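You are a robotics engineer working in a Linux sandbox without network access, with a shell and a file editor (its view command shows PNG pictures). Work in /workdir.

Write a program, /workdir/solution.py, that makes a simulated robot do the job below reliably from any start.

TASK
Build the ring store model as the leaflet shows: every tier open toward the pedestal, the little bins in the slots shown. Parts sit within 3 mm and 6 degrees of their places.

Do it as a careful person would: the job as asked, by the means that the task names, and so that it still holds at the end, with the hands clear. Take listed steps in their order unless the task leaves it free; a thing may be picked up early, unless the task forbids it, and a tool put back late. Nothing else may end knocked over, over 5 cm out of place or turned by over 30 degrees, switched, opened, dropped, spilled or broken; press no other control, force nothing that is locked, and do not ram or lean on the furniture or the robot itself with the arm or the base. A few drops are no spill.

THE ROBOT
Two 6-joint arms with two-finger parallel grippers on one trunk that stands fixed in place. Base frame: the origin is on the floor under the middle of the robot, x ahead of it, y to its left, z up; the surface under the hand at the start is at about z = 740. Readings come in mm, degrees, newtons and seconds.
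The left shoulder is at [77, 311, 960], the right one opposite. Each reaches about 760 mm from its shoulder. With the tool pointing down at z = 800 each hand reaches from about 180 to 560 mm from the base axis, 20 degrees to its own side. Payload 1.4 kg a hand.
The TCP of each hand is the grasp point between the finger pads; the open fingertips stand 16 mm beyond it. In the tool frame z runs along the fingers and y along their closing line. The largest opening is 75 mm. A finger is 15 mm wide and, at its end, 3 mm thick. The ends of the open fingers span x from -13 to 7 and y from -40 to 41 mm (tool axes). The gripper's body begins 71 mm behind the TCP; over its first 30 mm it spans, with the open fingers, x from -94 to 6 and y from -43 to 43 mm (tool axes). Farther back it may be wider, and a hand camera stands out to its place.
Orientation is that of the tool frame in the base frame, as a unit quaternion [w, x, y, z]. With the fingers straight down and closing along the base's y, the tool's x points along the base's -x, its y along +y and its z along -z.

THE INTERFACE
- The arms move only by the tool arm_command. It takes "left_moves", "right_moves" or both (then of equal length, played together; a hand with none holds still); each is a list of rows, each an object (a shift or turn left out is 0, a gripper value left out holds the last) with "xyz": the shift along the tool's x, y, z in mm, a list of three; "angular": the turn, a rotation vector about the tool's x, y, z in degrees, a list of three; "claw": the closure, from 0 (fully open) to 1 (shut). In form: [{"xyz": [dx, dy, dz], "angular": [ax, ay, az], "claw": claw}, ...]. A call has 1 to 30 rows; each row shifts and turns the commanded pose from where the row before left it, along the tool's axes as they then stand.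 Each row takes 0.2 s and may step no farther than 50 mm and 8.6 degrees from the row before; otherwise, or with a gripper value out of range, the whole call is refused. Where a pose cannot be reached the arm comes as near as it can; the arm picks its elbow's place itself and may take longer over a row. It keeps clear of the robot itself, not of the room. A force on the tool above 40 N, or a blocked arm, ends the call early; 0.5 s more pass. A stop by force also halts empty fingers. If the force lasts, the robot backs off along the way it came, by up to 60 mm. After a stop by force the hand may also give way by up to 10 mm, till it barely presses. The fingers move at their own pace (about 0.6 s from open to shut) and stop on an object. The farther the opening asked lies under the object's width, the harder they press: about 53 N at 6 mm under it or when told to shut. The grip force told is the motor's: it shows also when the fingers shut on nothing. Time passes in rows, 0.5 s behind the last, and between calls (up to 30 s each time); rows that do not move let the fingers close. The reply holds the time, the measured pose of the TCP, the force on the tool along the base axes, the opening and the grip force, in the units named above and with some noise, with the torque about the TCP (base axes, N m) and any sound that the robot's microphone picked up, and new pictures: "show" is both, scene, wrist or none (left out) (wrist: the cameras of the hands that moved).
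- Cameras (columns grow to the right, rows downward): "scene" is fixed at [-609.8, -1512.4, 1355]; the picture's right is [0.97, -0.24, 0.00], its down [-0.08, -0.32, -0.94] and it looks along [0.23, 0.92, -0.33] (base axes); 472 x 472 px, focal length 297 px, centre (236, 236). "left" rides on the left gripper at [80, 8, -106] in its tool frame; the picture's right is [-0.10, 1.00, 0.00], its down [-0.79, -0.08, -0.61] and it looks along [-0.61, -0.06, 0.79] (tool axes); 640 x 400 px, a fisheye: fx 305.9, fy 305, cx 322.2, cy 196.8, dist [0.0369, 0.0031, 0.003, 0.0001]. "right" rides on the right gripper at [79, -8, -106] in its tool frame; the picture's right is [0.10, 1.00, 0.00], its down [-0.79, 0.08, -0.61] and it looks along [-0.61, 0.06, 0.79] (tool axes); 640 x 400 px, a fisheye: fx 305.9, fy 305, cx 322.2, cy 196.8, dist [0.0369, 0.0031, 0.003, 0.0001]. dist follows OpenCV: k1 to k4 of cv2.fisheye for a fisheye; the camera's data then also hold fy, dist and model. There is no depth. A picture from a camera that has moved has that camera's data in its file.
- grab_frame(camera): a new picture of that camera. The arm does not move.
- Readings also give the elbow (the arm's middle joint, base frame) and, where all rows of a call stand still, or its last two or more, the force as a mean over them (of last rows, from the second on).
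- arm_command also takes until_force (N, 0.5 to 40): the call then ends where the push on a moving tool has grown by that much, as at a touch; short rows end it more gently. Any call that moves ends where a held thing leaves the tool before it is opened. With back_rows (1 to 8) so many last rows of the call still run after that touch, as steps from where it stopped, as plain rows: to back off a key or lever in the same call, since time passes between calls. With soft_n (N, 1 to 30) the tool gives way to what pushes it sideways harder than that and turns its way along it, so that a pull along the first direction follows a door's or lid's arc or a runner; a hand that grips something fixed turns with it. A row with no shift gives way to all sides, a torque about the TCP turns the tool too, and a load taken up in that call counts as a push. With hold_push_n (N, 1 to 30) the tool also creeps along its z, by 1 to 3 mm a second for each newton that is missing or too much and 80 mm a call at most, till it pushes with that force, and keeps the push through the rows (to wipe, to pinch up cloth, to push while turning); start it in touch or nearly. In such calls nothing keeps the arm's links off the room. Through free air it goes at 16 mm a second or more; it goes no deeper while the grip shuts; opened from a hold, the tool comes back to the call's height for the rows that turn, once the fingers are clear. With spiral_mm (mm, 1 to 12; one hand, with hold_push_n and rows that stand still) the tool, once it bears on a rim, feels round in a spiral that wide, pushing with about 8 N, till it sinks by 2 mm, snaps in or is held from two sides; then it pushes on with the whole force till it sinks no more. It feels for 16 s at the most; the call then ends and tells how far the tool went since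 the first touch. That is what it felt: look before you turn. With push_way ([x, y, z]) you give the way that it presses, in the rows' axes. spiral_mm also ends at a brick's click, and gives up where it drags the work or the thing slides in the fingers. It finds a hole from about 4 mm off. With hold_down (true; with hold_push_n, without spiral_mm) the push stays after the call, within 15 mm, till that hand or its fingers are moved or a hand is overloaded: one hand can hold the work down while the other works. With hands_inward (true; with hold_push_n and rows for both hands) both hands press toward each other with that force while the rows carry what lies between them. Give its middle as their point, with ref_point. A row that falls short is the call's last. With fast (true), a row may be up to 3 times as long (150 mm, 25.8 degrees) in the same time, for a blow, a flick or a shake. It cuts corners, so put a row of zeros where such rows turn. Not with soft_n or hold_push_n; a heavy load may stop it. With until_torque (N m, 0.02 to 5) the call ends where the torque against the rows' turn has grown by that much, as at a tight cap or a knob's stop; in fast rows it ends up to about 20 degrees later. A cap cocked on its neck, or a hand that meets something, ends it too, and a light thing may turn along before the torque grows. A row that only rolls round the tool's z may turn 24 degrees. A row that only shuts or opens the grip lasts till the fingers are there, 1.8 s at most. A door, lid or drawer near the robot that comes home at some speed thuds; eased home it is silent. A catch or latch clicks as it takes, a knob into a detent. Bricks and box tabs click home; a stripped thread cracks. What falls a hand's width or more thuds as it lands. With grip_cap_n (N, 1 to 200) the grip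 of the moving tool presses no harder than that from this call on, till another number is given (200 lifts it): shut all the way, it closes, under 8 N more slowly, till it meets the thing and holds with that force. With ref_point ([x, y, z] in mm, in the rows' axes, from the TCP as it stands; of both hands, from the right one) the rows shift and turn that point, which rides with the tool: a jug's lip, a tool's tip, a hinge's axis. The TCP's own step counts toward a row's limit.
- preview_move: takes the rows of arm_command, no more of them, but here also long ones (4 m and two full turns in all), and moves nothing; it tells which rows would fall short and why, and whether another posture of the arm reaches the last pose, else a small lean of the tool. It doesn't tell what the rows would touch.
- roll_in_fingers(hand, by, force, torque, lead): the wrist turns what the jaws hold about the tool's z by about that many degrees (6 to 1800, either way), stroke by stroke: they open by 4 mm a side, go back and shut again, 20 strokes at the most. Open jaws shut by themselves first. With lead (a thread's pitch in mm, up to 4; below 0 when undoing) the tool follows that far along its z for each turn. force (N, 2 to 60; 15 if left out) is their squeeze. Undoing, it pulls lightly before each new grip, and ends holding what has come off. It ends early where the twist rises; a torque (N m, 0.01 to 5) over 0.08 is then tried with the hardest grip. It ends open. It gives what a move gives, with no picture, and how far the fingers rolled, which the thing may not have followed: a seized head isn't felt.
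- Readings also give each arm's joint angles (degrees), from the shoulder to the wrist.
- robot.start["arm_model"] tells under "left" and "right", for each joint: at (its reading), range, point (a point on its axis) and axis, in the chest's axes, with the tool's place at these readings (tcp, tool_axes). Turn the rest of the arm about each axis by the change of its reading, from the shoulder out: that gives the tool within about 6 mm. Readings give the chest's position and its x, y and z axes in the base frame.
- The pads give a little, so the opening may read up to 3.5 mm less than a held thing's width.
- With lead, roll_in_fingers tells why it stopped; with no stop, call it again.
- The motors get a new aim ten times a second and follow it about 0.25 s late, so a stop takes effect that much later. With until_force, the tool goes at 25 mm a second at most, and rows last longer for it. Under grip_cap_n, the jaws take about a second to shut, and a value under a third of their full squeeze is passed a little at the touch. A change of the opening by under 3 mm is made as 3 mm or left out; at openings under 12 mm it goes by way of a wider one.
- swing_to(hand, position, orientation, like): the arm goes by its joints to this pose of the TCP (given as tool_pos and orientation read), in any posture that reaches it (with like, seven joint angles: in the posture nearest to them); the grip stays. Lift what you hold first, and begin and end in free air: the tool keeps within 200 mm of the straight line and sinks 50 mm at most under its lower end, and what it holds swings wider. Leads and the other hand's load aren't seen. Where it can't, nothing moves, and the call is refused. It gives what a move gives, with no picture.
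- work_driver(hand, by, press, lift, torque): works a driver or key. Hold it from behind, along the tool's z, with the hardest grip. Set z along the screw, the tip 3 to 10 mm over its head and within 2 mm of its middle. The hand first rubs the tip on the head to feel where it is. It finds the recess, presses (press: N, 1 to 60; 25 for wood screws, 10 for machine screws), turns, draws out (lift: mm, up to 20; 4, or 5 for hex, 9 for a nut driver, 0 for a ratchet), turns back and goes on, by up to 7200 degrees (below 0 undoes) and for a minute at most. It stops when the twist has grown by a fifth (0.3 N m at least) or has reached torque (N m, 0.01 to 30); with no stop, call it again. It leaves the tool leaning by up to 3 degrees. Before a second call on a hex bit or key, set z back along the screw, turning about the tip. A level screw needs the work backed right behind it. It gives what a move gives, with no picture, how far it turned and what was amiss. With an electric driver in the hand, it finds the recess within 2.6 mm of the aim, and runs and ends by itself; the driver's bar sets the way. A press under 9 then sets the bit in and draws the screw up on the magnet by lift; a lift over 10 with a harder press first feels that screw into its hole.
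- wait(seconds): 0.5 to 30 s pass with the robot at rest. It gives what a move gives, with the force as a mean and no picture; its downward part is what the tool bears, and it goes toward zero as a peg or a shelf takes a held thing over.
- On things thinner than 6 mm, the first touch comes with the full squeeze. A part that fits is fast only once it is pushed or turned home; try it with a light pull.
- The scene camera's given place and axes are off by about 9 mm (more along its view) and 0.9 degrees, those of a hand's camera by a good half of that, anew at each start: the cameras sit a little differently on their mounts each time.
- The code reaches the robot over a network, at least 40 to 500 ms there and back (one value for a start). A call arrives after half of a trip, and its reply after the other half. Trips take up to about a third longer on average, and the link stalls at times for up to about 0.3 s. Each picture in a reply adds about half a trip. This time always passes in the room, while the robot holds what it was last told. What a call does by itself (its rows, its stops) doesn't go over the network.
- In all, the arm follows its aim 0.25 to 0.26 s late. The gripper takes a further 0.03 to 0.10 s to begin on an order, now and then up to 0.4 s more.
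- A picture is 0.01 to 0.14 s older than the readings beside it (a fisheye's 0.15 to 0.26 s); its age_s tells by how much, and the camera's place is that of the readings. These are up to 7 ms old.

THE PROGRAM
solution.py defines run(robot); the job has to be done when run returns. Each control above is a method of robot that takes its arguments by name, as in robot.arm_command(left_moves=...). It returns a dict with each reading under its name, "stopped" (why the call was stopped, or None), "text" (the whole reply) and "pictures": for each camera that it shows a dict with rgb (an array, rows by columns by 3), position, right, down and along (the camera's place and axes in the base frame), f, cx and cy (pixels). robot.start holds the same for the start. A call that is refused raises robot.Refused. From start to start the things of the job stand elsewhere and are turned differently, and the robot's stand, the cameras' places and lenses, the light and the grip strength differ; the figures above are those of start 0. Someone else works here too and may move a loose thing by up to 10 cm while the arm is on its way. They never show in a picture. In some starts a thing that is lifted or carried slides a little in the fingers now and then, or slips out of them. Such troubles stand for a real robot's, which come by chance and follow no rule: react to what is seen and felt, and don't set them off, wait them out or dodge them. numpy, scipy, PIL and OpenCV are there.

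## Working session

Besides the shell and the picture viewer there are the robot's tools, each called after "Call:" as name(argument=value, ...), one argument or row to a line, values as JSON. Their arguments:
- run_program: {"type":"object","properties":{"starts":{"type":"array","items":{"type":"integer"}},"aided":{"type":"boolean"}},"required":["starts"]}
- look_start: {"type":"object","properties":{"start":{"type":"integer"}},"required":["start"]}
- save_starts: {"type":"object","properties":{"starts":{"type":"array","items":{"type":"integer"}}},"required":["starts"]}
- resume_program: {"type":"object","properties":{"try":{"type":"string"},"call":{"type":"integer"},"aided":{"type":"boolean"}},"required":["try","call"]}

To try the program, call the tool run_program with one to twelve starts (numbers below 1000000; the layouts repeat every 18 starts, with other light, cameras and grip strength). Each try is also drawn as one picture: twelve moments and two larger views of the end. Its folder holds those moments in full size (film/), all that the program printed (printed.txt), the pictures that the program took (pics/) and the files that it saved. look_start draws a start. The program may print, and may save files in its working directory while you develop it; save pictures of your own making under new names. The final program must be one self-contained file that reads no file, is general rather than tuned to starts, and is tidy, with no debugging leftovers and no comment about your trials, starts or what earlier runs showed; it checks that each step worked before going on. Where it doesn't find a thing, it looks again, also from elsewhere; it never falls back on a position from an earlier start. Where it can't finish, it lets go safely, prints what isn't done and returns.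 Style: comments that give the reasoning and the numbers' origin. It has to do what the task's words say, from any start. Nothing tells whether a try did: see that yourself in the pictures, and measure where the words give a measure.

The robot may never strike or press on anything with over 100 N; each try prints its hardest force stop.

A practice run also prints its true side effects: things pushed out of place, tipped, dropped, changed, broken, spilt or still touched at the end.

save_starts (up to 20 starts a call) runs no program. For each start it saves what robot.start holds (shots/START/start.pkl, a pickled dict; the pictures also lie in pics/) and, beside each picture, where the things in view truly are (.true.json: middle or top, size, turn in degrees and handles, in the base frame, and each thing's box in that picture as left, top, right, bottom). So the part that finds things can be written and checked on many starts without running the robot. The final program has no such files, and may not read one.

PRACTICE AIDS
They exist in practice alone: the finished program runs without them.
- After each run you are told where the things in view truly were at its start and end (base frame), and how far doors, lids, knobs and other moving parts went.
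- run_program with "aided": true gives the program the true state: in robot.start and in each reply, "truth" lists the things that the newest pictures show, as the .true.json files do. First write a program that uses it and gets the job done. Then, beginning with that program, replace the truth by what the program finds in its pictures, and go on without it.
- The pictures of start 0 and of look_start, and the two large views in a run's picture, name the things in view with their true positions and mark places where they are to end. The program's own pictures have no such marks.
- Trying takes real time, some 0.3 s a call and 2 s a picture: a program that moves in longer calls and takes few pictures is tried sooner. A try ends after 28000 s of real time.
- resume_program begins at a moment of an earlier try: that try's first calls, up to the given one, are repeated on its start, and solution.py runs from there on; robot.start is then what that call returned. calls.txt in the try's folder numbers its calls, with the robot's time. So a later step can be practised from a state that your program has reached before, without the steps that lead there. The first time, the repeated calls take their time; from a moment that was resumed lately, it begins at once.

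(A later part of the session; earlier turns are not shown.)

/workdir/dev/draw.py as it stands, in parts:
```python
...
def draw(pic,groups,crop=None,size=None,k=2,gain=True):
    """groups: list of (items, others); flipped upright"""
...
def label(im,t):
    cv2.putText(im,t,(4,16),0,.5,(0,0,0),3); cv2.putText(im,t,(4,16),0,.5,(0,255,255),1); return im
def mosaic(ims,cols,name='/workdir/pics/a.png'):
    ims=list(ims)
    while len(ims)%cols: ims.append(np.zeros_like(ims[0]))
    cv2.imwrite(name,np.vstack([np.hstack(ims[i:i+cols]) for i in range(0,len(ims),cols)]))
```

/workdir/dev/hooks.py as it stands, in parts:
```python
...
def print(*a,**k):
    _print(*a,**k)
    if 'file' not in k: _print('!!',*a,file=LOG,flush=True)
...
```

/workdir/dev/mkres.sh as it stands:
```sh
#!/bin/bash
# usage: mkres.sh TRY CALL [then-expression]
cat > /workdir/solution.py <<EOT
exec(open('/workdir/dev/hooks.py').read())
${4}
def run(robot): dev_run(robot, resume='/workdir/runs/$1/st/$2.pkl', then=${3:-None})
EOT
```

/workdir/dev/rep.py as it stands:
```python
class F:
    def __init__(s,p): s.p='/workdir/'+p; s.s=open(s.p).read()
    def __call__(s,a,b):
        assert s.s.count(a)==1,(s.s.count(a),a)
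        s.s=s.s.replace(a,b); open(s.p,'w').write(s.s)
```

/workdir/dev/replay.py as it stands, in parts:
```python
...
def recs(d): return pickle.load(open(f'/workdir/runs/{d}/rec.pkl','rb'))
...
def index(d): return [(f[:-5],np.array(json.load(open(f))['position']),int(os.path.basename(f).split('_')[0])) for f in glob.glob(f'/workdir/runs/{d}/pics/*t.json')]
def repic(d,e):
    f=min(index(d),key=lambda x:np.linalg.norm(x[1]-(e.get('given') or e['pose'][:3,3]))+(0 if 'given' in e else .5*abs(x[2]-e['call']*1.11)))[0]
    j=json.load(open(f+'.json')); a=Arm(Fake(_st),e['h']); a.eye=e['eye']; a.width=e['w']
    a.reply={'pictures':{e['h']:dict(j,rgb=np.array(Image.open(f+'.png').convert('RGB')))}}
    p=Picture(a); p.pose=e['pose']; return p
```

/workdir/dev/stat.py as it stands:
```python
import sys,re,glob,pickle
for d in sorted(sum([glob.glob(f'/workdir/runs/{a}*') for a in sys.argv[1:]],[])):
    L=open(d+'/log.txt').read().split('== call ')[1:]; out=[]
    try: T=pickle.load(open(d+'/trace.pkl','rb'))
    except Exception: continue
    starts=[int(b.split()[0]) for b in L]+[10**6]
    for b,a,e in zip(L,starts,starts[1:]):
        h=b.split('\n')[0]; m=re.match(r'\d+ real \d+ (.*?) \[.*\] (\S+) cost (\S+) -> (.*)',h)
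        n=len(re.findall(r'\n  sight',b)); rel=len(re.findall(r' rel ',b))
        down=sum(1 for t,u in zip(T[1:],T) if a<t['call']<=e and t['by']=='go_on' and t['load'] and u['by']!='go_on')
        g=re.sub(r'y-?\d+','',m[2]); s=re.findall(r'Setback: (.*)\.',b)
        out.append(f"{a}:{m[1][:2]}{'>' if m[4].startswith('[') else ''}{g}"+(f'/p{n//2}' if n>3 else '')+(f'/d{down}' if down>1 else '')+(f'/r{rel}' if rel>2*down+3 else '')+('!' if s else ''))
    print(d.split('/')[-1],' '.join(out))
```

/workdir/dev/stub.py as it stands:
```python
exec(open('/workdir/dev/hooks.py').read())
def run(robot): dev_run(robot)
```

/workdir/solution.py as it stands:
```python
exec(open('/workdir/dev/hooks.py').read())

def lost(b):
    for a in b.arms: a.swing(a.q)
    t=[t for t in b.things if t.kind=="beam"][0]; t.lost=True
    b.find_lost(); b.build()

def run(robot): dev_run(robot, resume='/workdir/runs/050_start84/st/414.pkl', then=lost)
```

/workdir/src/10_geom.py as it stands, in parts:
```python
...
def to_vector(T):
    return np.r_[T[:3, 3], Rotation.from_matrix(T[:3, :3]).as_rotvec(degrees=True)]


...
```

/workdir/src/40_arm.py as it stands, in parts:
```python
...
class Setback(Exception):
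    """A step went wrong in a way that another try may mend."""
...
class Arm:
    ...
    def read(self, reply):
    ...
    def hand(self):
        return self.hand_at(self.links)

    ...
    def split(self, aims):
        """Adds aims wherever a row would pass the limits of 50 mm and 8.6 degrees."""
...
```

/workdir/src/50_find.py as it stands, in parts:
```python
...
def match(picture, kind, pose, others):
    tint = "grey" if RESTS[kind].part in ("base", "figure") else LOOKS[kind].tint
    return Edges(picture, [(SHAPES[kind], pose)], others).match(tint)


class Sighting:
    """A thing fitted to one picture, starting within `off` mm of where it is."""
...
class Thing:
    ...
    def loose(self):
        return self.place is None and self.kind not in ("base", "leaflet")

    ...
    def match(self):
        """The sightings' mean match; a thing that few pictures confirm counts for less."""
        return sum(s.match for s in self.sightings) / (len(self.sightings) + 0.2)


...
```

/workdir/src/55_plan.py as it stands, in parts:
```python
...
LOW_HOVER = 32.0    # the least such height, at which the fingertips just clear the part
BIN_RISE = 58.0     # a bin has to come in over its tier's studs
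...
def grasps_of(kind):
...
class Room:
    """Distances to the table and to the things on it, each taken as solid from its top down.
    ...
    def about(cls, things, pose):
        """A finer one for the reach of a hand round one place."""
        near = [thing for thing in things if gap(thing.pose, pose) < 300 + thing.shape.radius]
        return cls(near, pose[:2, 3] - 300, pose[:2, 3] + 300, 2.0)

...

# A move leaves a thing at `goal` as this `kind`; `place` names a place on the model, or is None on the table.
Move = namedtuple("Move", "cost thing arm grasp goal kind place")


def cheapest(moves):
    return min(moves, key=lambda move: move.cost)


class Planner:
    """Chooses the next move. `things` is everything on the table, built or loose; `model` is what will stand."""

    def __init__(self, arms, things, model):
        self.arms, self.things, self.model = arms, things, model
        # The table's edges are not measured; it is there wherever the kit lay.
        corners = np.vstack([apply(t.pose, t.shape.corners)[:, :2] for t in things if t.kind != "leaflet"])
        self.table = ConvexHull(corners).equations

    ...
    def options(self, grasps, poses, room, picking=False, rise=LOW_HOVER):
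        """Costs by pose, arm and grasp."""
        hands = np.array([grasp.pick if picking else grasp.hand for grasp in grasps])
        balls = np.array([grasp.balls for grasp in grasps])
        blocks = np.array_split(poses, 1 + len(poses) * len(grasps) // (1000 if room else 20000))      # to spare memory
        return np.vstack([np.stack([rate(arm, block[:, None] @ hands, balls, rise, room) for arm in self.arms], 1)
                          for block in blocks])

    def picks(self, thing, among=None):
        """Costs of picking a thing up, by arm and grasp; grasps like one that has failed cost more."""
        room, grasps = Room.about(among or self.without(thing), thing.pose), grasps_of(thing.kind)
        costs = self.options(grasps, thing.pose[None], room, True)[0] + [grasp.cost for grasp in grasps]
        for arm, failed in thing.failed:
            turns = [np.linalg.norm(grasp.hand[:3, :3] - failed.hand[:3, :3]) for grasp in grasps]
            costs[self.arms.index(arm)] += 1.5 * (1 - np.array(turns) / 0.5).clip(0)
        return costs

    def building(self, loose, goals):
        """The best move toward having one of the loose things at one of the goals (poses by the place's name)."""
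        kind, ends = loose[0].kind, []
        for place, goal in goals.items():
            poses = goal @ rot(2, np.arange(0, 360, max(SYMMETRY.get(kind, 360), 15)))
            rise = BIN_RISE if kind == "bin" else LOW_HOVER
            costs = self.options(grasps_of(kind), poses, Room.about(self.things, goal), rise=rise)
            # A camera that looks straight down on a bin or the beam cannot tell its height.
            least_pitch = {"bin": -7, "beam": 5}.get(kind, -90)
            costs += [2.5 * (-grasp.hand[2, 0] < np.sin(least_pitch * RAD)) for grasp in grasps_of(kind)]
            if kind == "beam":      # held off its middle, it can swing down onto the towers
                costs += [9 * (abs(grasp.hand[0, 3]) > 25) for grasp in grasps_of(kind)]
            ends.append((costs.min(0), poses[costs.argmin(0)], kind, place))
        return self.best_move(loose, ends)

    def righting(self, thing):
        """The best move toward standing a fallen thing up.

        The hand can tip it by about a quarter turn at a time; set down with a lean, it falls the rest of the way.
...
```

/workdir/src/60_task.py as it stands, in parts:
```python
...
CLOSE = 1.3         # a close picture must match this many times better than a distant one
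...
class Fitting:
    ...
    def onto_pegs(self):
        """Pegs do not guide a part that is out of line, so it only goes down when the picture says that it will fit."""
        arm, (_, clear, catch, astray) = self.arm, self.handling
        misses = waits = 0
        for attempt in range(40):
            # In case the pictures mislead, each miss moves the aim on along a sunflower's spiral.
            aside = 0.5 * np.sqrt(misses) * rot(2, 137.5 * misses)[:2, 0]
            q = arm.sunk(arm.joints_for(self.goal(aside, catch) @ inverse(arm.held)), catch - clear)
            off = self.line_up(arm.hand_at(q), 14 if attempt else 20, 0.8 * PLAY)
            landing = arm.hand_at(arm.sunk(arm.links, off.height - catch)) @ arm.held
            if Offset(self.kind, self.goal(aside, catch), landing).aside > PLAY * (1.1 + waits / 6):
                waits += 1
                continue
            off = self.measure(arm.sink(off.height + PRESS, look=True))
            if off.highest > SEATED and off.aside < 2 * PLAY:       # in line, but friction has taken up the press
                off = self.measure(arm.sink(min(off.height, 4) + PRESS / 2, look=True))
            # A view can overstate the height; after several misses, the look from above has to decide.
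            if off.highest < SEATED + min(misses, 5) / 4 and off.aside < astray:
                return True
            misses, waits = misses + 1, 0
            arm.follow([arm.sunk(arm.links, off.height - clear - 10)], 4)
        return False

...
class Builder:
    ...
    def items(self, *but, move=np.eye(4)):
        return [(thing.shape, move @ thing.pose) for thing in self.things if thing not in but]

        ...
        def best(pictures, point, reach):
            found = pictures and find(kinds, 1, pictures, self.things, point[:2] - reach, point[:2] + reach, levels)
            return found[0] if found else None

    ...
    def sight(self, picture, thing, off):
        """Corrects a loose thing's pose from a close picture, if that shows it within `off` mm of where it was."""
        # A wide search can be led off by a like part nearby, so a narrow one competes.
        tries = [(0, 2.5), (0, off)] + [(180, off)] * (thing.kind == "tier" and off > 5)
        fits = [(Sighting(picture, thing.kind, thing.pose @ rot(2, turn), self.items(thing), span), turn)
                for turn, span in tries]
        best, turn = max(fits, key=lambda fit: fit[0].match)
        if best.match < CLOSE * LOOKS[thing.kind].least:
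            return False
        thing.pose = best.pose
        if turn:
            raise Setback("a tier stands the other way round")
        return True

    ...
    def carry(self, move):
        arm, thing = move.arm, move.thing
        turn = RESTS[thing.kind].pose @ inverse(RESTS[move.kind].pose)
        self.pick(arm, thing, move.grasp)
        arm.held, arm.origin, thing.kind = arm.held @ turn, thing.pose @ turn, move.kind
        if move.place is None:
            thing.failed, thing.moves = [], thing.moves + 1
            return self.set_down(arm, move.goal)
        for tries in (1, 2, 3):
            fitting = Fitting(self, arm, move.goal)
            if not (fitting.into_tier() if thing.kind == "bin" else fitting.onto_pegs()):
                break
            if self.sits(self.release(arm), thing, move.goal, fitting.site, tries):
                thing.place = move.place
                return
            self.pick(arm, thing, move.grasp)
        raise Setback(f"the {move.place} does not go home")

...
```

View /workdir/runs/053_start84/m/438.jpg

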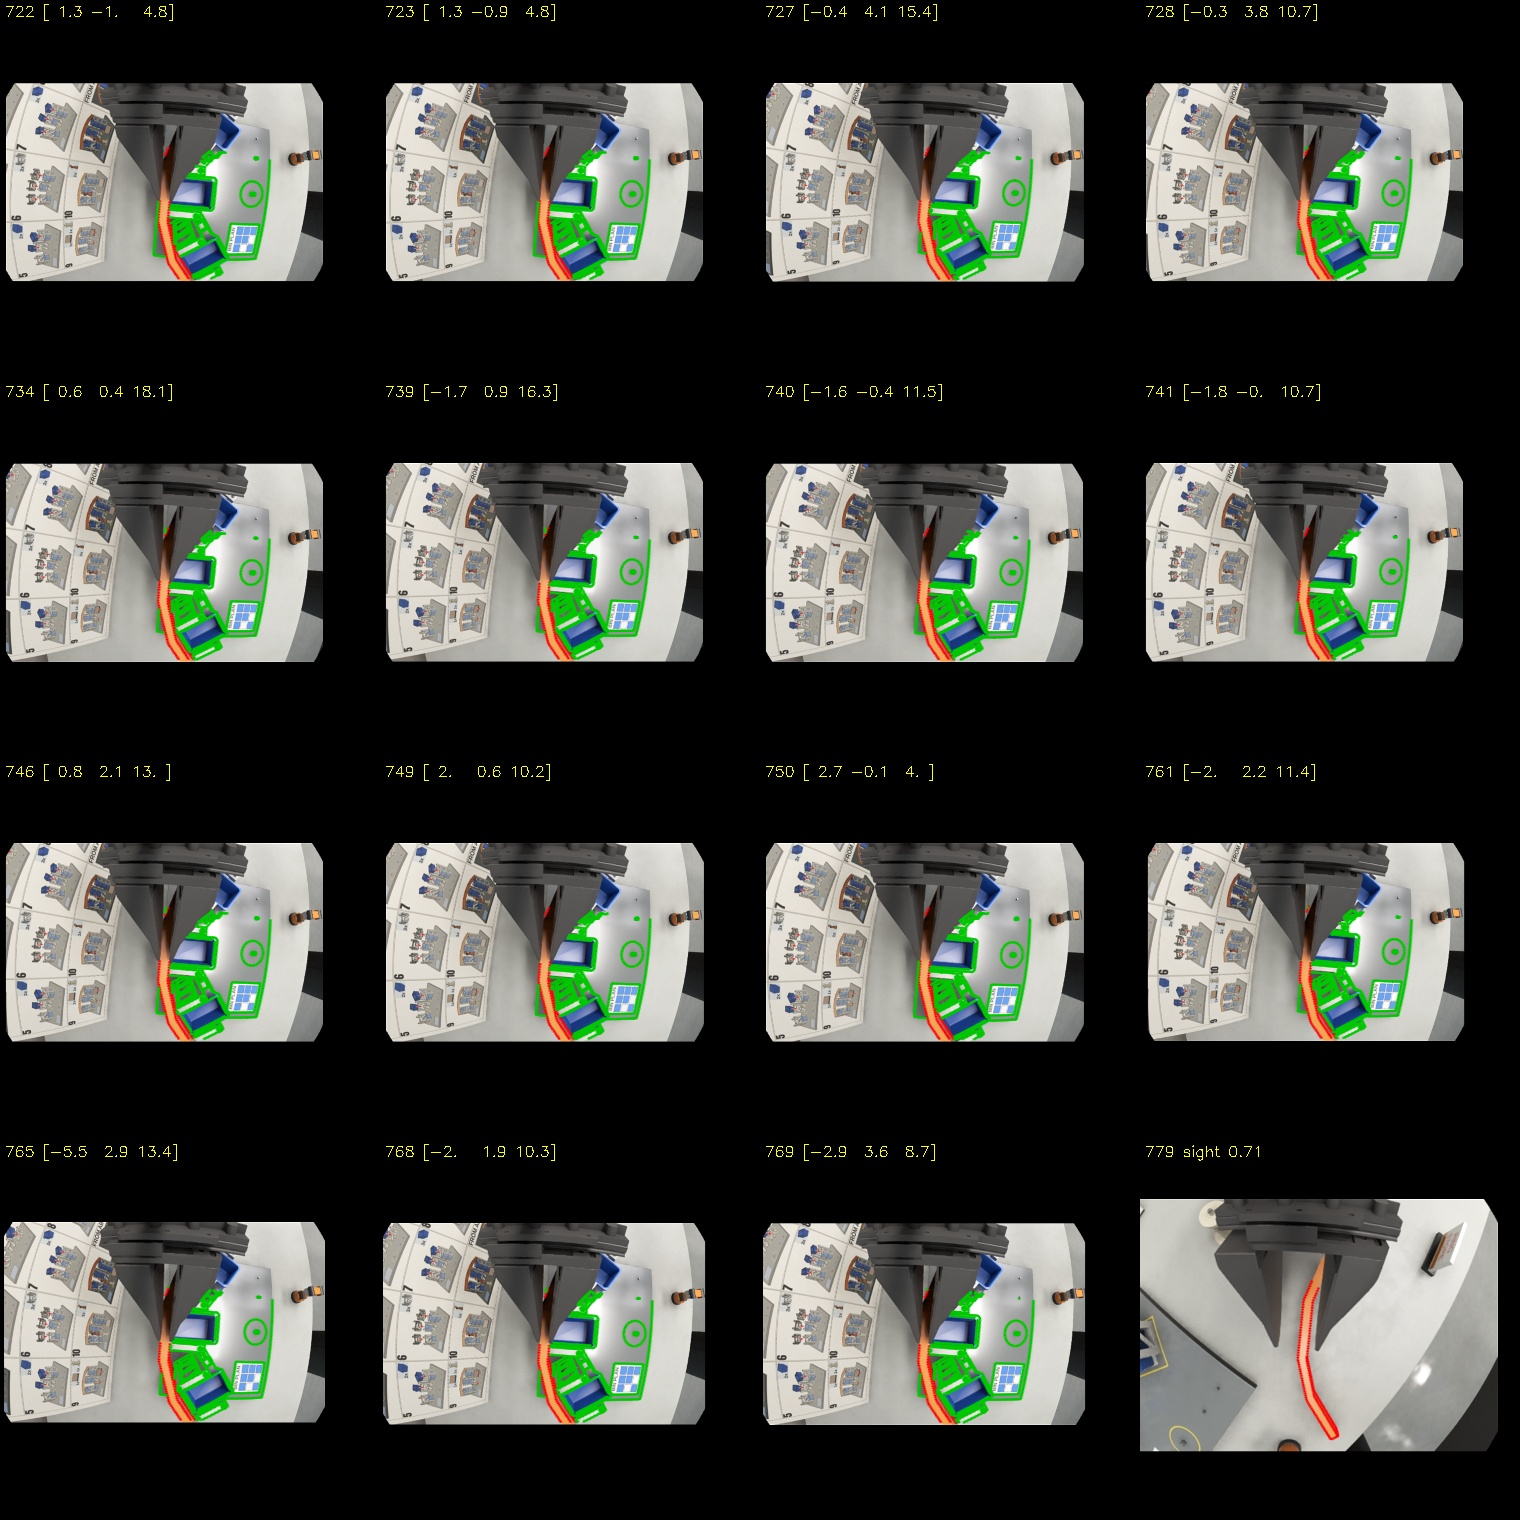

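```bash
cd /workdir && ls runs/053_start84/pics | head -40 | tr '\n' ' '; cat dev/pics.py
```

```text
1002_right.json 1002_right.png 1004_right.json 1004_right.png 1005_right.json 1005_right.png 1006_right.json 1006_right.png 1013_right.json 1013_right.png 1014_right.json 1014_right.png 1019_right.json 1019_right.png 1020_right.json 1020_right.png 1023_right.json 1023_right.png 1024_right.json 1024_right.png 1025_right.json 1025_right.png 1029_right.json 1029_right.png 1030_right.json 1030_right.png 1034_right.json 1034_right.png 1035_right.json 1035_right.png 1036_right.json 1036_right.png 1040_right.json 1040_right.png 1041_right.json 1041_right.png 1048_right.json 1048_right.png 1049_right.json 1049_right.png import glob,cv2,numpy as np,os,sys
d,a,cnt=sys.argv[1],int(sys.argv[2]),int(sys.argv[3]); sc=float(sys.argv[4]) if len(sys.argv)>4 else .75
fs=sorted(glob.glob(f'/workdir/runs/{d}/pics/*t.png'),key=lambda f:int(os.path.basename(f).split('_')[0]))
sel=[f for f in fs if int(os.path.basename(f).split('_')[0])>=a][:cnt]; print([os.path.basename(f) for f in sel])
ims=[cv2.imread(f)[::-1,::-1] for f in sel]; c=min(3,len(ims)) if sc<1 else 2
while len(ims)%c: ims.append(ims[0]*0)
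cv2.imwrite('/workdir/pics/a.png',cv2.resize(np.vstack([np.hstack(ims[i:i+c]) for i in range(0,len(ims),c)]),None,fx=sc,fy=sc,interpolation=cv2.INTER_AREA))
```

```bash
cd /workdir && python dev/stat.py 045 046 047 049 050 | tr ' ' '\n' | grep -E '/d([4-9]|[1-9][0-9])|/r[1-9][0-9]' | tr '\n' ' '
```

```text
Traceback (most recent call last):
  File "/workdir/dev/stat.py", line 3, in <module>
    L=open(d+'/log.txt').read().split('== call ')[1:]; out=[]
      ~~~~^^^^^^^^^^^^^^
FileNotFoundError: [Errno 2] No such file or directory: '/workdir/runs/045_start62/log.txt'
```

```bash
cd /workdir && python dev/stat.py 046 047 048 049 050 | tr ' ' '\n' | grep -E '/d([4-9]|[1-9][0-9])|/r[1-9][0-9]|start' | tr '\n' ' '
```

```text
046_start64 370:beLw9p30/d3/r10 046_start65 48:tiLw58p20/d3/r11 046_start66 047_start68 047_start69 196:biLw16p25/p2/d4/r12 345:biRw16p40/p4/d8/r24 047_start70 047_start71 047_start72 186:tiRw44p20/d9/r30 307:biRw16p30/p2/d8/r20 047_start73 99:tiLw58p40/d4/r14 181:biRw16p40/p2/d4/r12 048_start72 049_start74 326:biRw16p15/p2/d3/r10 049_start75 049_start76 049_start77 049_start78 049_start79 050_start80 333:biRw16p40/p2/d3/r11 050_start81 283:biRw16p15/p3/d3/r12 383:siLw5p50/d3/r14 050_start82 243:biRw16p20/d4 050_start83 188:biRw16p10/d4 446:siRw5p45/p3/d8/r24! 536:siRw5p45/d27/r85! 744:siRw5p-30/d10/r30 050_start84 050_start85 
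```

```bash
cd /workdir && cat > /tmp/e.py <<'EOF'
exec(open('/workdir/dev/rep.py').read())
rep=F('src/55_plan.py')
rep('''def cheapest(moves):
    return min(moves, key=lambda move: move.cost)
''','''def cheapest(moves):
    return min(moves, key=lambda move: move.cost)


def likeness(hands, other):
    """1 for hand poses that are turned as the other is, falling to 0 at 20 degrees from that."""
    return (1 - np.linalg.norm((hands - other)[..., :3, :3], axis=(-2, -1)) / 0.5).clip(0)
''')
rep('''        self.arms, self.things, self.model = arms, things, model
''','''        self.arms, self.things, self.model = arms, things, model
        self.misfits = []       # the moves by which a part has not gone home
''')
rep('''            turns = [np.linalg.norm(grasp.hand[:3, :3] - failed.hand[:3, :3]) for grasp in grasps]
            costs[self.arms.index(arm)] += 1.5 * (1 - np.array(turns) / 0.5).clip(0)
''','''            costs[self.arms.index(arm)] += 1.5 * likeness(np.array([grasp.hand for grasp in grasps]), failed.hand)
''')
rep('''        kind, ends = loose[0].kind, []
        for place, goal in goals.items():
            poses = goal @ rot(2, np.arange(0, 360, max(SYMMETRY.get(kind, 360), 15)))
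            rise = BIN_RISE if kind == "bin" else LOW_HOVER
            costs = self.options(grasps_of(kind), poses, Room.about(self.things, goal), rise=rise)
            # A camera that looks straight down on a bin or the beam cannot tell its height.
            least_pitch = {"bin": -7, "beam": 5}.get(kind, -90)
            costs += [2.5 * (-grasp.hand[2, 0] < np.sin(least_pitch * RAD)) for grasp in grasps_of(kind)]
            if kind == "beam":      # held off its middle, it can swing down onto the towers
                costs += [9 * (abs(grasp.hand[0, 3]) > 25) for grasp in grasps_of(kind)]
''','''        kind, ends = loose[0].kind, []
        hands = np.array([grasp.hand for grasp in grasps_of(kind)])
        pitches = -np.arcsin(hands[:, 2, 0]) / RAD
        for place, goal in goals.items():
            poses = goal @ rot(2, np.arange(0, 360, max(SYMMETRY.get(kind, 360), 15)))
            rise = BIN_RISE if kind == "bin" else LOW_HOVER
            costs = self.options(grasps_of(kind), poses, Room.about(self.things, goal), rise=rise)
            # A camera that looks straight down on a bin or the beam cannot tell its height, nor the beam's tilt.
            if kind == "bin":
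                costs += 2.5 * (pitches < -7)
            elif kind == "beam":    # held off its middle, it can swing down onto the towers
                costs += 2.5 * (pitches < 5) + 10 * (pitches < -5) + 9 * (abs(hands[:, 0, 3]) > 25)
            for move in self.misfits:
                if move.place == place:
                    costs[:, self.arms.index(move.arm)] += 6 * likeness(poses[:, None] @ hands, move.hand)
''')
rep('''# A move leaves a thing at `goal` as this `kind`; `place` names a place on the model, or is None on the table.
''','''# A move leaves a thing at `goal` as this `kind`; `place` names a place on the model, or is None on the table.
''')
rep('''                    costs[:, self.arms.index(move.arm)] += 6 * likeness(poses[:, None] @ hands, move.hand)
''','''                    alike = likeness(poses[:, None] @ hands, move.goal @ move.grasp.hand)
                    costs[:, self.arms.index(move.arm)] += 6 * alike
''')
rep=F('src/60_task.py')
rep('''        for attempt in range(40):''','''        for attempt in range(20):''')
rep('''        raise Setback(f"the {move.place} does not go home")''','''        self.planner.misfits.append(move)
        raise Setback(f"the {move.place} does not go home")''')
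EOF
python /tmp/e.py && sed -i 's/alike = likeness(poses/share = likeness(poses/; s/+= 6 \* alike/+= 6 * share/' src/55_plan.py && python dev/beam2.py | cut -c1-130
```

```text
0
    [609. 322. -93.] Lw9y35p30 cost 11.1 -> beam [z269 s20][z344 s0] 3s
1
    [640. 273. -91.] Lw9y35p35 cost 11.2 -> beam [z391 s20][z344 s0] 2s
2
    [600. 238.  64.] Lw9y-180p-10 cost 3.3 -> [ 410.   50. -135.] [z75 s44] 3s
    [ 410.   50. -135.] Rw9y-180p10 cost 0.4 -> beam [z210 s0] 0s
3
    [596. 279. -90.] Lw9y-163p-10 cost 5.0 -> [500. 320.  60.] [z150 s33] 2s
    [500. 320.  60.] Lw9y0p45 cost 2.4 -> beam [z226 s0] 0s
4
    [545. 115. -89.] Lw9y-180p0 cost 2.8 -> [ 440.   80. -135.] [z51 s35] 3s
    [ 440.   80. -135.] Rw9y-180p20 cost 0.9 -> beam [z185 s0] 0s
5
    [612. 125. 155.] Lw9y145p10 cost 3.6 -> [ 470.   50. -150.] [z150 s44] 3s
    [ 470.   50. -150.] Rw9y-180p20 cost 0.9 -> beam [z185 s0] 0s
6
    [591. 285. -90.] Lw9y35p10 cost 4.5 -> [590. 290. -15.] [z233 s41] 2s
    [590. 290. -15.] Lw9y0p45 cost 2.0 -> beam [z185 s0] 0s
7
    [569. 274. -99.] Lw9y0p0 cost 3.2 -> [530. 290. -75.] [z50 s43] 2s
    [530. 290. -75.] Lw9y0p35 cost 1.6 -> beam [z185 s0] 0s
8
    [553. 324. -94.] Lw9y0p35 cost 2.5 -> beam [z203 s0] 2s
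9
    [600. 306. -95.] Lw9y-18p-10 cost 3.0 -> [530. 290. -90.] [z122 s44] 2s
    [530. 290. -90.] Lw9y-180p20 cost 0.6 -> beam [z278 s0] 0s
10
    [643. 430. -89.] Lw9y-180p45S cost 5.0 -> beam [z210 s0] 2s
11
    [763. 263.  23.] Lw9y35p45S cost 8.0 -> [ 560.  260. -105.] [z150 s33] 3s
    [ 560.  260. -105.] Lw9y-180p25 cost 1.0 -> beam [z231 s0] 0s
12
    [588. 235. -94.] Lw9y-163p-10 cost 9.7 -> [ 440.  200. -150.] [z118 s43] 3s
    [ 440.  200. -150.] Rw9y-180p45 cost 7.1 -> beam [z202 s0] 3s
13
    [542. 255. -95.] Lw9y0p45 cost 2.3 -> beam [z226 s0] 0s
14
    [ 616.  393. -113.] Lw9y145p10 cost 4.5 -> [320. 230. -90.] [z159 s29] 3s
    [320. 230. -90.] Rw9y-180p35 cost 1.6 -> beam [z205 s0] 0s
15
    [607. 320. -89.] Lw9y-145p0 cost 5.3 -> [530. 380.  60.] [z150 s35] 2s
    [530. 380.  60.] Lw9y0p45 cost 2.4 -> beam [z205 s0] 0s
16
    [614. 183. 154.] Lw9y145p0 cost 4.1 -> [ 440.  140. -135.] [z150 s44] 3s
    [ 440.  140. -135.] Rw9y-180p35 cost 1.5 -> beam [z185 s0] 0s
17
    [674. 308. 167.] Lw9y145p20 cost 3.6 -> [560. 350. -75.] [z150 s44] 3s
    [560. 350. -75.] Lw9y0p10 cost 0.4 -> beam [z210 s0] 0s
beam on its back 152
    on its back [547. 270. -88.] Lw18y-180p0 cost 5.2 -> [ 530.  260. -154.] [z64 s44] 4s
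    [ 530.  260. -165.] Lw9y-180p10 cost 9.5 -> [ 440.  200. -150.] [z51 s44] 3s
    [ 440.  200. -150.] Rw9y-180p45 cost 7.1 -> beam [z202 s0] 3s
beam on its back 152
    on its back [620. 270. -88.] Lw18y0p43S cost 8.9 -> [580. 260. -85.] [z125 s44] 4s
    [580. 260. -90.] Lw9y-163p0 cost 9.8 -> [ 440.  200. -150.] [z122 s44] 3s
    [ 440.  200. -150.] Rw9y-180p45 cost 7.1 -> beam [z202 s0] 3s
beam on its back 152
    on its back [680. 320.  20.] Lw18y0p20 cost 6.5 -> [580. 310.   0.] [z125 s44] 4s
    [580. 310.   0.] Lw9y18p10 cost 10.0 -> [ 380.  260. -105.] [z125 s44] 3s
    [ 380.  260. -105.] Rw9y-180p45 cost 7.1 -> beam [z181 s0] 3s
beam on its front 190
    on its front [500. 300.  20.] Lw18y0p20 cost 3.1 -> [480. 310.   0.] [z90 s44] 4s
    [480. 310.   0.] Lw9y0p0 cost 9.2 -> [ 380.  260. -105.] [z55 s44] 3s
    [ 380.  260. -105.] Rw9y-180p45 cost 7.1 -> beam [z181 s0] 2s
```

```bash
cd /workdir && dev/mkres.sh 050_start84 414 lost '
def beam(b): return [t for t in b.things if t.part=="beam"][0]
def lost(b):
    global tell_underside
    for a in b.arms: a.swing(a.q)
    beam(b).lost=True; b.find_lost()
    real=tell_underside; tell_underside=lambda t:None
    t=beam(b); t.pose=t.pose@shift(0,0,18)@rot(1,180)@inverse(RESTS["beam upside down"].pose); t.kind="beam upside down"
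    for i in range(4):
        if beam(b).kind=="beam": break
        b.attempt(b.planner.righting(beam(b)))
    log("NOW FOR REAL"); tell_underside=real
    beam(b).lost=True; b.find_lost()
    b.steps=b.steps[:7]; b.build()
'
```

```text
(no output)
```

Call:
resume_program(
  try="051_start84",
  call=426,
)

```text
start 84: the program ran to its end; ended at 2025 s after 150 calls; force stops 0; side effects: none; picture: runs/054_start84/film.png
truly, at the start (base frame, mm): model base middle [471.0, -53.0, 751.0], turned -89.0 degrees; rack tier middle [277.0, 136.0, 762.0], turned -35.0 degrees; rack tier middle [280.0, 261.0, 762.0], turned -128.0 degrees; rack tier middle [277.0, 382.0, 762.0], turned -26.0 degrees; model bin middle [318.0, -350.0, 755.0], turned -1.0 degrees; model bin middle [531.0, -517.0, 755.0], turned 39.0 degrees; rack tier middle [392.0, 142.0, 762.0], turned -100.0 degrees; rack tier middle [392.0, 244.0, 762.0], turned -132.0 degrees; rack tier middle [427.0, 334.0, 762.0], turned -81.0 degrees; model bin middle [277.0, -255.0, 755.0], turned 74.0 degrees; model bin middle [421.0, -251.0, 755.0], turned 50.0 degrees; rack tier middle [479.0, 165.0, 762.0], turned -95.0 degrees; rack tier middle [370.0, 457.0, 762.0], turned 12.0 degrees; rack tier middle [735.0, 240.0, 762.0], turned -105.0 degrees; model bin middle [281.0, -15.0, 755.0], turned -93.0 degrees; model bin middle [446.0, -447.0, 755.0], turned -115.0 degrees
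truly, at the end (base frame, mm): model base middle [471.0, -53.0, 751.0], turned -89.0 degrees; rack tier middle [515.0, -133.0, 776.0], turned -124.0 degrees; rack tier middle [515.0, -133.0, 854.0], turned -124.0 degrees; rack tier middle [515.0, -133.0, 815.0], turned -124.0 degrees; model bin middle [513.0, -131.0, 772.0], turned 56.0 degrees; rack tier middle [513.0, 29.0, 815.0], turned -54.0 degrees; model bin middle [510.0, 28.0, 850.0], turned -54.0 degrees; model bin middle [512.0, -131.0, 811.0], turned -123.0 degrees; curved tie beam middle [541.0, -51.0, 880.0], turned -89.0 degrees; model pedestal middle [498.0, -320.0, 768.0], turned 39.0 degrees; model arm middle [287.0, -141.0, 781.0], turned -77.0 degrees; model sign middle [278.0, -448.0, 764.0], turned 93.0 degrees
Setback: the left arm does not reach there.
calls 564 MB 354 real 311 missing []
```

```bash
cd /workdir; ls -d runs/05*; cut -c1-170 runs/054_start84/log.txt | grep -v cand
```

```text
runs/050_start80
runs/050_start81
runs/050_start82
runs/050_start83
runs/050_start84
runs/050_start85
runs/051_start84
runs/052_start84
runs/053_start84
runs/054_start84
 seek beam 425 -> ('beam', array([576., 241., 740., -71.]), 0.72)
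== call 425 real 35 beam upside down [554. 233. 109.] Lw9y-145p45 cost 9.8 -> [530. 210. 149.]  on its back
  sight 0.83 moved [-0.5 -0.8 -0.2  0.2]
  sight 0.83 moved [-2.1  1.2  0.4 -0.6]
  grip 0 8.4 40.3
  grip 29 29.4 0.1
  sight 0.85 moved [-1.   3.6  1.4 -1.4]
== call 441 real 65 beam on its back [533. 207. 149.] Lw18y-180p20 cost 5.3 -> [530. 210. 154.] 
  sight 0.91 moved [-1.  -2.6  0.4 -0.3]
  sight 0.93 moved [ 0.6  0.1 -0.7 -0.2]
  grip 0 17.1 21.0
  grip 38 38.0 0.0
  sight 0.74 moved [ 1.3  0.9  0.2 -2. ]
NOW FOR REAL
 seek beam 462 -> ('beam upside down', array([535., 230., 740., -18.]), 0.78)
== call 462 real 115 beam upside down [535. 230. -18.] Lw9y145p-30 cost 9.6 -> [ 530.  260. -119.]  on its back
  sight 0.85 moved [ 0.6 -1.4 -0.6  0.2]
  sight 0.62 moved [ 0.3 -1.3  1.5  0. ]
  grip 0 8.6 36.1
!! Setback: the left arm does not reach there.
  grip 29 28.8 0.0
  sight 0.76 moved [-0.1  1.9  0.8  0.6]
== call 479 real 155 beam on its back [593. 352. -29.] Lw18y0p20 cost 5.6 -> [580. 360. -43.] 
  sight 0.92 moved [-3.1 -2.1  1.4 -0.5]
  sight 0.95 moved [ 0.6  0.4 -0.1 -0.2]
  grip 0 17.1 23.7
  grip 38 38.0 0.1
  sight 0.74 moved [ 0.8  2.2  1.1 -0.5]
== call 494 real 179 beam [584. 360. -45.] Lw9y18p10 cost 10.3 -> [ 380.  260. -105.] 
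  sight 0.87 moved [-3.2 -0.6  0.6  0.2]
  sight 0.80 moved [ 1.9 -0.9  0.4 -0.4]
  grip 0 7.8 45.1
  grip 27 26.7 0.0
  sight 0.79 moved [ 0.2  0.2 -0.2  0.2]
== call 507 real 199 beam [ 379.  259. -105.] Rw9y-180p45 cost 7.2 -> beam 
  sight 0.68 moved [-1.8 -1.5  3.5  0. ]
  sight 0.61 moved [ 1.5 -1.3 -0.6  0.3]
  grip 0 8.2 42.4
  516 rel [ 6.4  5.2 39.7  2.3 -1.2 -0.9] site [-0.4  3.1  1.8] 0.57 load 0.79 [5.4 2.1 0.6] f [-8. -0. -2.]
  527 rel [ 0.9  0.1  7.3  0.2 -0.   0. ] site [-2.1  0.9  0.3] 0.49 load 0.80 [ 0.3 -0.3  0. ] f [ 4. -0.  1.]
  528 rel [ 0.1  3.1  6.5  0.5 -0.1  0.1] site [-2.9  1.3  0.8] 0.52 load 0.80 [-0.1  0.1  0.1] f [-7. -2.  1.]
  540 rel [-2.5  1.9 11.1  1.2  0.5  0. ] site [-1.4  1.4  0.9] 0.50 load 0.78 [ 0.  -0.1 -0. ] f [4. 0. 3.]
  549 rel [-1.2  1.9 15.6  1.3  0.4  0. ] site [-1.9  1.5  0.7] 0.51 load 0.78 [-0.  0.  0.] f [ 2. -0.  2.]
  550 rel [ 0.   0.2  4.   0.1 -0.2 -0.1] site [-2.1  0.9  0.2] 0.52 load 0.79 [ 0.1 -0.1  0. ] f [-13.  -4.  -0.]
  551 rel [ 0.3  0.2  3.6  0.  -0.4 -0. ] site [-2.3  1.2  0.9] 0.52 load 0.79 [-0. -0.  0.] f [-9. -3.  2.]
  557 rel [-1.3  1.9 15.2  1.5  0.6  0.1] site [-2.4  1.2  0.7] 0.51 load 0.77 [-0.1  0.2  0. ] f [4. 1. 3.]
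  559 rel [-0.1  1.5 11.6  0.6  0.2  0.1] site [-1.9  1.2  1.2] 0.50 load 0.78 [ 0.1 -0.1 -0. ] f [-0.  0.  1.]
  560 rel [ 1.   0.4  0.4 -0.3 -0.4  0. ] site [-2.7  0.9  0.8] 0.53 load 0.77 [ 0. -0.  0.] f [-13.  -4.  -1.]
  grip 27 26.9 0.0
  sits True [0.8 0.5 0.2] [0.7 0.  0.2 0. ] site 0.65
!! calls 564 MB 354 real 311 missing []
```

```bash
cd /workdir; sed -n '/== call 432/,/== call 479/p' runs/050_start82/log.txt | cut -c1-150; cat dev/replay.py dev/off.py
```

```text
== call 432 real 807 pedestal [ 736. -301.   -1.] Rw31y0p50 cost 1.9 -> pedestal 
  sight -0.02 moved [ 0. -0.  0.  0.]
!! Setback: a pedestal is not where it was.
   cand pedestal [ 735. -302.  740.   -0.] 0.60 n4 0s
   cand pedestal on its back [ 705. -171.  740. -130.] 0.04 n1 1s
   cand pedestal [ 735. -302.  740.   -0.] 0.61 n4 0s
 seek pedestal 442 -> ('pedestal', array([ 735., -302.,  740.,   -0.]), 0.61)
== call 442 real 826 pedestal [ 735. -302.   -0.] Rw31y0p50 cost 3.3 -> pedestal 
  sight 0.04 moved [0. 0. 0. 0.]
!! Setback: a pedestal is not where it was.
   cand pedestal [ 735. -303.  740.   -0.] 0.61 n4 0s
   cand pedestal on its back [ 748. -305.  740.  -80.] 0.17 n4 0s
   cand pedestal [ 735. -303.  740.   -0.] 0.60 n4 0s
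 seek pedestal 451 -> ('pedestal', array([ 735., -303.,  740.,   -0.]), 0.6)
== call 451 real 841 pedestal [ 735. -303.   -0.] Rw31y0p50 cost 4.8 -> pedestal 
  sight 0.02 moved [-0.  0.  0.  0.]
!! Setback: a pedestal is not where it was.
   cand pedestal [ 734. -299.  740.   -0.] 0.61 n4 0s
   cand pedestal [ 734. -301.  740.   -0.] 0.60 n4 1s
   cand pedestal on its back [ 749. -306.  740.  -81.] 0.21 n4 1s
 seek pedestal 460 -> ('pedestal', array([ 734., -301.,  740.,   -0.]), 0.6)
== call 460 real 856 pedestal [ 734. -301.   -0.] Rw31y15p50 cost 3.3 -> pedestal 
  sight 0.46 moved [-2.2 -0.7 -2.8  0. ]
  sight 0.61 moved [-0.5  0.6  0.3 -0. ]
  grip 0 30.0 13.7
  469 rel [-2.7 -2.  51.2 -1.1  1.1  0.8] site [-2.7  0.1  0.4] 0.56 load 0.64 [-2.  -0.7 -0. ] f [1. 0. 3.]
  473 rel [ 3.8  3.6 14.3  0.6 -1.   0.1] site [-5.1 -1.5 -0.6] 0.59 load 0.60 [-0.   0.1 -0.2] f [ 1. -0.  3.]
  475 rel [ 1.   1.5 14.1  0.7 -0.1 -0.1] site [-5.1 -1.7 -0.5] 0.57 load 0.63 [ 0.  -0.1  0.1] f [ 1. -1.  2.]
  476 rel [ 0.8 -0.3  0.3  0.4 -0.5 -0.4] site [-5.5 -0.9 -0.8] 0.56 load 0.72 [ 0.1  0.  -0.6] f [-2. -3.  3.]
  grip 51 51.0 0.0
  sits True [ 0.2 -0.1  0.5] [ 0.2 -0.  -0.2 -0. ] site 0.57
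== call 479 real 882 figure [ 660. -160.   -5.] Rw48y0p45 cost 3.6 -> [380. 200.  45.] 
exec(open('/workdir/dev/dev.py').read())
from PIL import Image
_st=pickle.load(open('/workdir/shots/0/start.pkl','rb'))
def recs(d): return pickle.load(open(f'/workdir/runs/{d}/rec.pkl','rb'))
@lru_cache(None)
def index(d): return [(f[:-5],np.array(json.load(open(f))['position']),int(os.path.basename(f).split('_')[0])) for f in glob.glob(f'/workdir/runs/{d}/pics/*t.json')]
def repic(d,e):
    f=min(index(d),key=lambda x:np.linalg.norm(x[1]-(e.get('given') or e['pose'][:3,3]))+(0 if 'given' in e else .5*abs(x[2]-e['call']*1.11)))[0]
    j=json.load(open(f+'.json')); a=Arm(Fake(_st),e['h']); a.eye=e['eye']; a.width=e['w']
    a.reply={'pictures':{e['h']:dict(j,rgb=np.array(Image.open(f+'.png').convert('RGB')))}}
    p=Picture(a); p.pose=e['pose']; return p
# offline planning from a saved state
exec(open('/workdir/dev/replay.py').read())
import resource
def builder(d,call):
    S=pickle.load(open(f'/workdir/runs/{d}/st/{call}.pkl','rb')); b=Builder(Fake(_st)); b.steps=[[Place(*p) for p in s] for s in S['steps']]
    for k,T,p,f in S['things']: t=Thing(k,T); t.place=p; b.things.append(t)
    b.base=b.things[0]; b.planner=Planner(b.arms,b.things,[Thing(p.kind,b.base.pose@p.pose) for s in b.steps for p in s]); b.planner.table=S['table']
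    for a,x in zip(b.arms,S['arms']): a.__dict__.update(x); a.q=a.aim.copy()
    return b
def gname(arm,g):
    H=g.hand; return f"{arm.name[0].upper()}w{g.width}y{wrap(yaw_of(H@rot(1,180))):.0f}p{np.arcsin(-H[2,0])/RAD:.0f}{'' if np.allclose(H,g.pick) else 'S'}"
def show(m): return f"{m.thing.kind} {to_vector(m.thing.pose)[[0,1,5]].round()} {gname(m.arm,m.grasp)} cost {m.cost:.1f} -> {m.place or to_vector(m.goal)[[0,1,5]].round()}"
def mem(): return resource.getrusage(resource.RUSAGE_SELF).ru_maxrss//1024
```

```bash
cd /workdir && cat > /tmp/t.py <<'EOF'
exec(open('/workdir/dev/replay.py').read())
np.set_printoptions(linewidth=200,suppress=True,precision=2)
d='050_start82'; ims=[]
for e in recs(d):
    if e['tag']=='sight' and 432<e['call']<468 and e['off']==8:
        p=repic(d,e); k,T,_=e['things'][e['i']]; others=[(SHAPES[a],b) for n,(a,b,_) in enumerate(e['things']) if n!=e['i']]
        for off in (2.5,8,11,14):
            t=time.time(); s=Sighting(p,k,T,others,off); print(e['call'],off,round(s.match,2),s.count,to_vector(inverse(T)@s.pose)[:3],round(time.time()-t,2))
        ims.append(label(draw(p,[([(SHAPES[k],T)],others)],'3',480),str(e['call'])))
mosaic(ims,4,'pics/a.png')
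EOF
python /tmp/t.py
```

```text
434 2.5 0.08 127 [-3.84  1.87  0.46] 0.02
434 8 0.45 117 [-6.16  2.2  -2.23] 0.01
434 11 0.45 117 [-5.99  2.18 -2.3 ] 0.01
434 14 0.45 117 [-5.98  2.19 -2.31] 0.01
443 2.5 0.1 144 [-0.85  0.75 -0.13] 0.02
443 8 0.44 135 [-1.83  1.13 -3.24] 0.01
443 11 0.45 135 [-1.94  1.15 -3.18] 0.01
443 14 0.44 135 [-1.92  1.13 -3.19] 0.01
452 2.5 0.45 135 [-2.14  1.28 -3.04] 0.02
452 8 0.45 135 [-1.94  1.3  -3.14] 0.01
452 11 0.45 135 [-1.93  1.29 -3.14] 0.01
452 14 0.45 135 [-2.    1.29 -3.1 ] 0.01
461 2.5 0.45 133 [-2.41 -0.75 -2.7 ] 0.02
461 8 0.46 133 [-2.16 -0.73 -2.81] 0.01
461 11 0.46 134 [-2.32 -0.7  -2.77] 0.01
461 14 0.46 134 [-2.44 -0.71 -2.71] 0.01
```

View /workdir/pics/a.png

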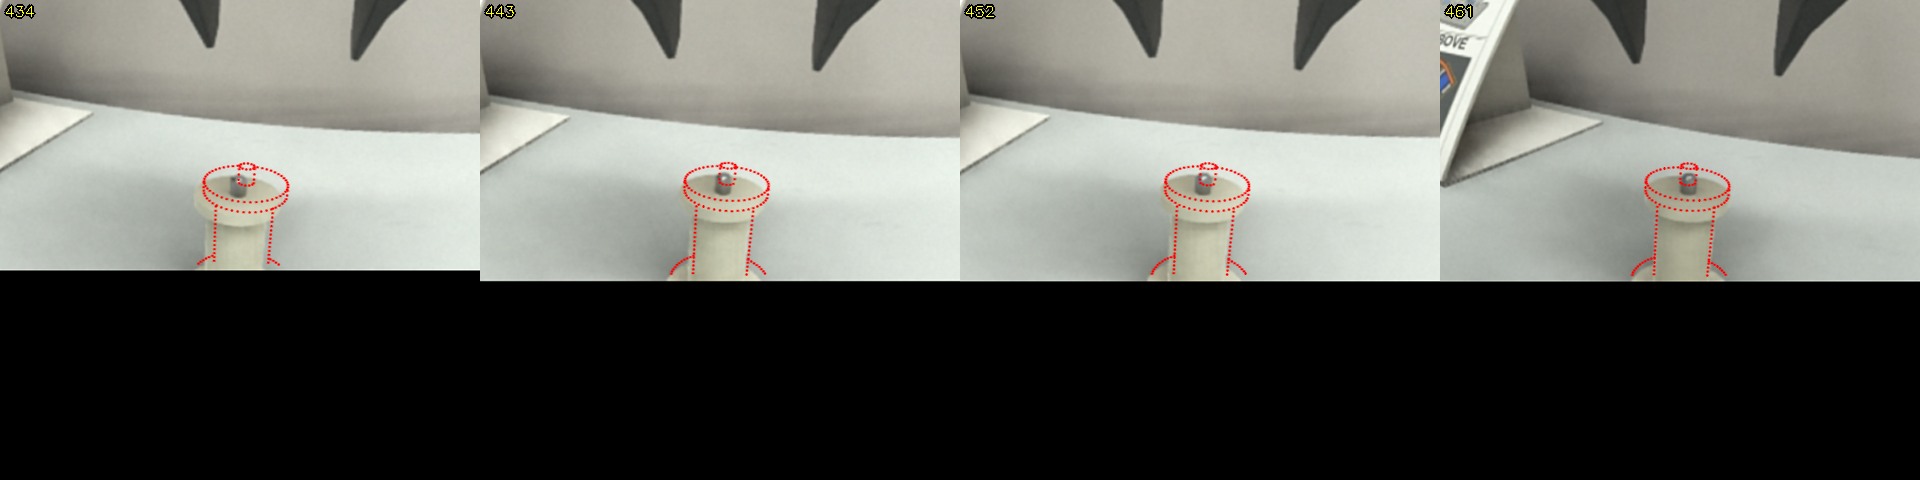

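```bash
cd /workdir && cat > /tmp/t.py <<'EOF'
import glob,re,collections,numpy as np
M=collections.defaultdict(list); L=collections.defaultdict(list); S=[]
for f in glob.glob('/workdir/runs/04[1-9]*/log.txt')+glob.glob('/workdir/runs/05*/log.txt'):
    for b in open(f).read().split('== call ')[1:]:
        k=re.match(r'\d+ real \d+ (.*?) \[',b)[1]; s=re.findall(r'\n  sight (\S+)',b)
        if s: M[k].append(float(s[0]))
        L[k]+= [float(x) for x in re.findall(r' load (\S+) ',b)]
        S+=[float(x) for x in re.findall(r'\] (\d\.\d\d) load',b)]
for k in M:
    if len(M[k])>10: print(k,len(M[k]),'hover',np.sort(M[k])[:14].round(2),'med',np.median(M[k]),'| load',np.percentile(L[k],[0,1,5,50]).round(2))
print('site',np.percentile(S,[0,.1,1,5,50]))
EOF
python /tmp/t.py
```

```text
pedestal 37 hover [-0.02  0.02  0.04  0.46  0.49  0.56  0.56  0.59  0.61  0.62  0.64  0.65
  0.65  0.66] med 0.67 | load [0.55 0.55 0.57 0.66]
tier 369 hover [-0.03 -0.02  0.01  0.01  0.02  0.03  0.04  0.05  0.35  0.39  0.4   0.42
  0.42  0.42] med 0.54 | load [0.32 0.36 0.38 0.57]
bin 291 hover [-0.03  0.    0.08  0.73  0.73  0.74  0.74  0.74  0.75  0.76  0.76  0.77
  0.77  0.77] med 0.83 | load [0.44 0.56 0.61 0.72]
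beam 90 hover [0.68 0.69 0.71 0.71 0.71 0.72 0.72 0.73 0.73 0.75 0.75 0.75 0.75 0.75] med 0.8 | load [0.61 0.62 0.66 0.73]
sign 38 hover [0.67 0.68 0.7  0.71 0.71 0.72 0.73 0.73 0.74 0.74 0.75 0.75 0.75 0.76] med 0.79 | load [0.5  0.51 0.53 0.64]
figure 42 hover [0.52 0.56 0.56 0.56 0.58 0.58 0.59 0.59 0.59 0.59 0.6  0.6  0.6  0.6 ] med 0.615 | load [0.47 0.47 0.48 0.58]
site [0.42    0.43282 0.47    0.51    0.59   ]
```

```bash
cd /workdir && cat > /tmp/e.py <<'EOF'
exec(open('/workdir/dev/rep.py').read())
rep=F('src/60_task.py')
rep('''        if best.match < CLOSE * LOOKS[thing.kind].least:
            return False
''','''        # A part that is still thought to be there after a setback may just be faint against the table.
        if best.match < (1 if thing.failed else CLOSE) * LOOKS[thing.kind].least:
            return False
''')
EOF
python /tmp/e.py; awk 'length>120 {print FILENAME": "FNR}' src/*.py; cp dev/stub.py solution.py; rm -rf /tmp/src_bak_055; cp -r src /tmp/src_bak_055; df -h /workdir | tail -1; free -m | head -2
```

```text
/dev/vda        252G  9.0G   73G  12% /
               total        used        free      shared  buff/cache   available
Mem:            3984         351        3519          13         371        3633
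```

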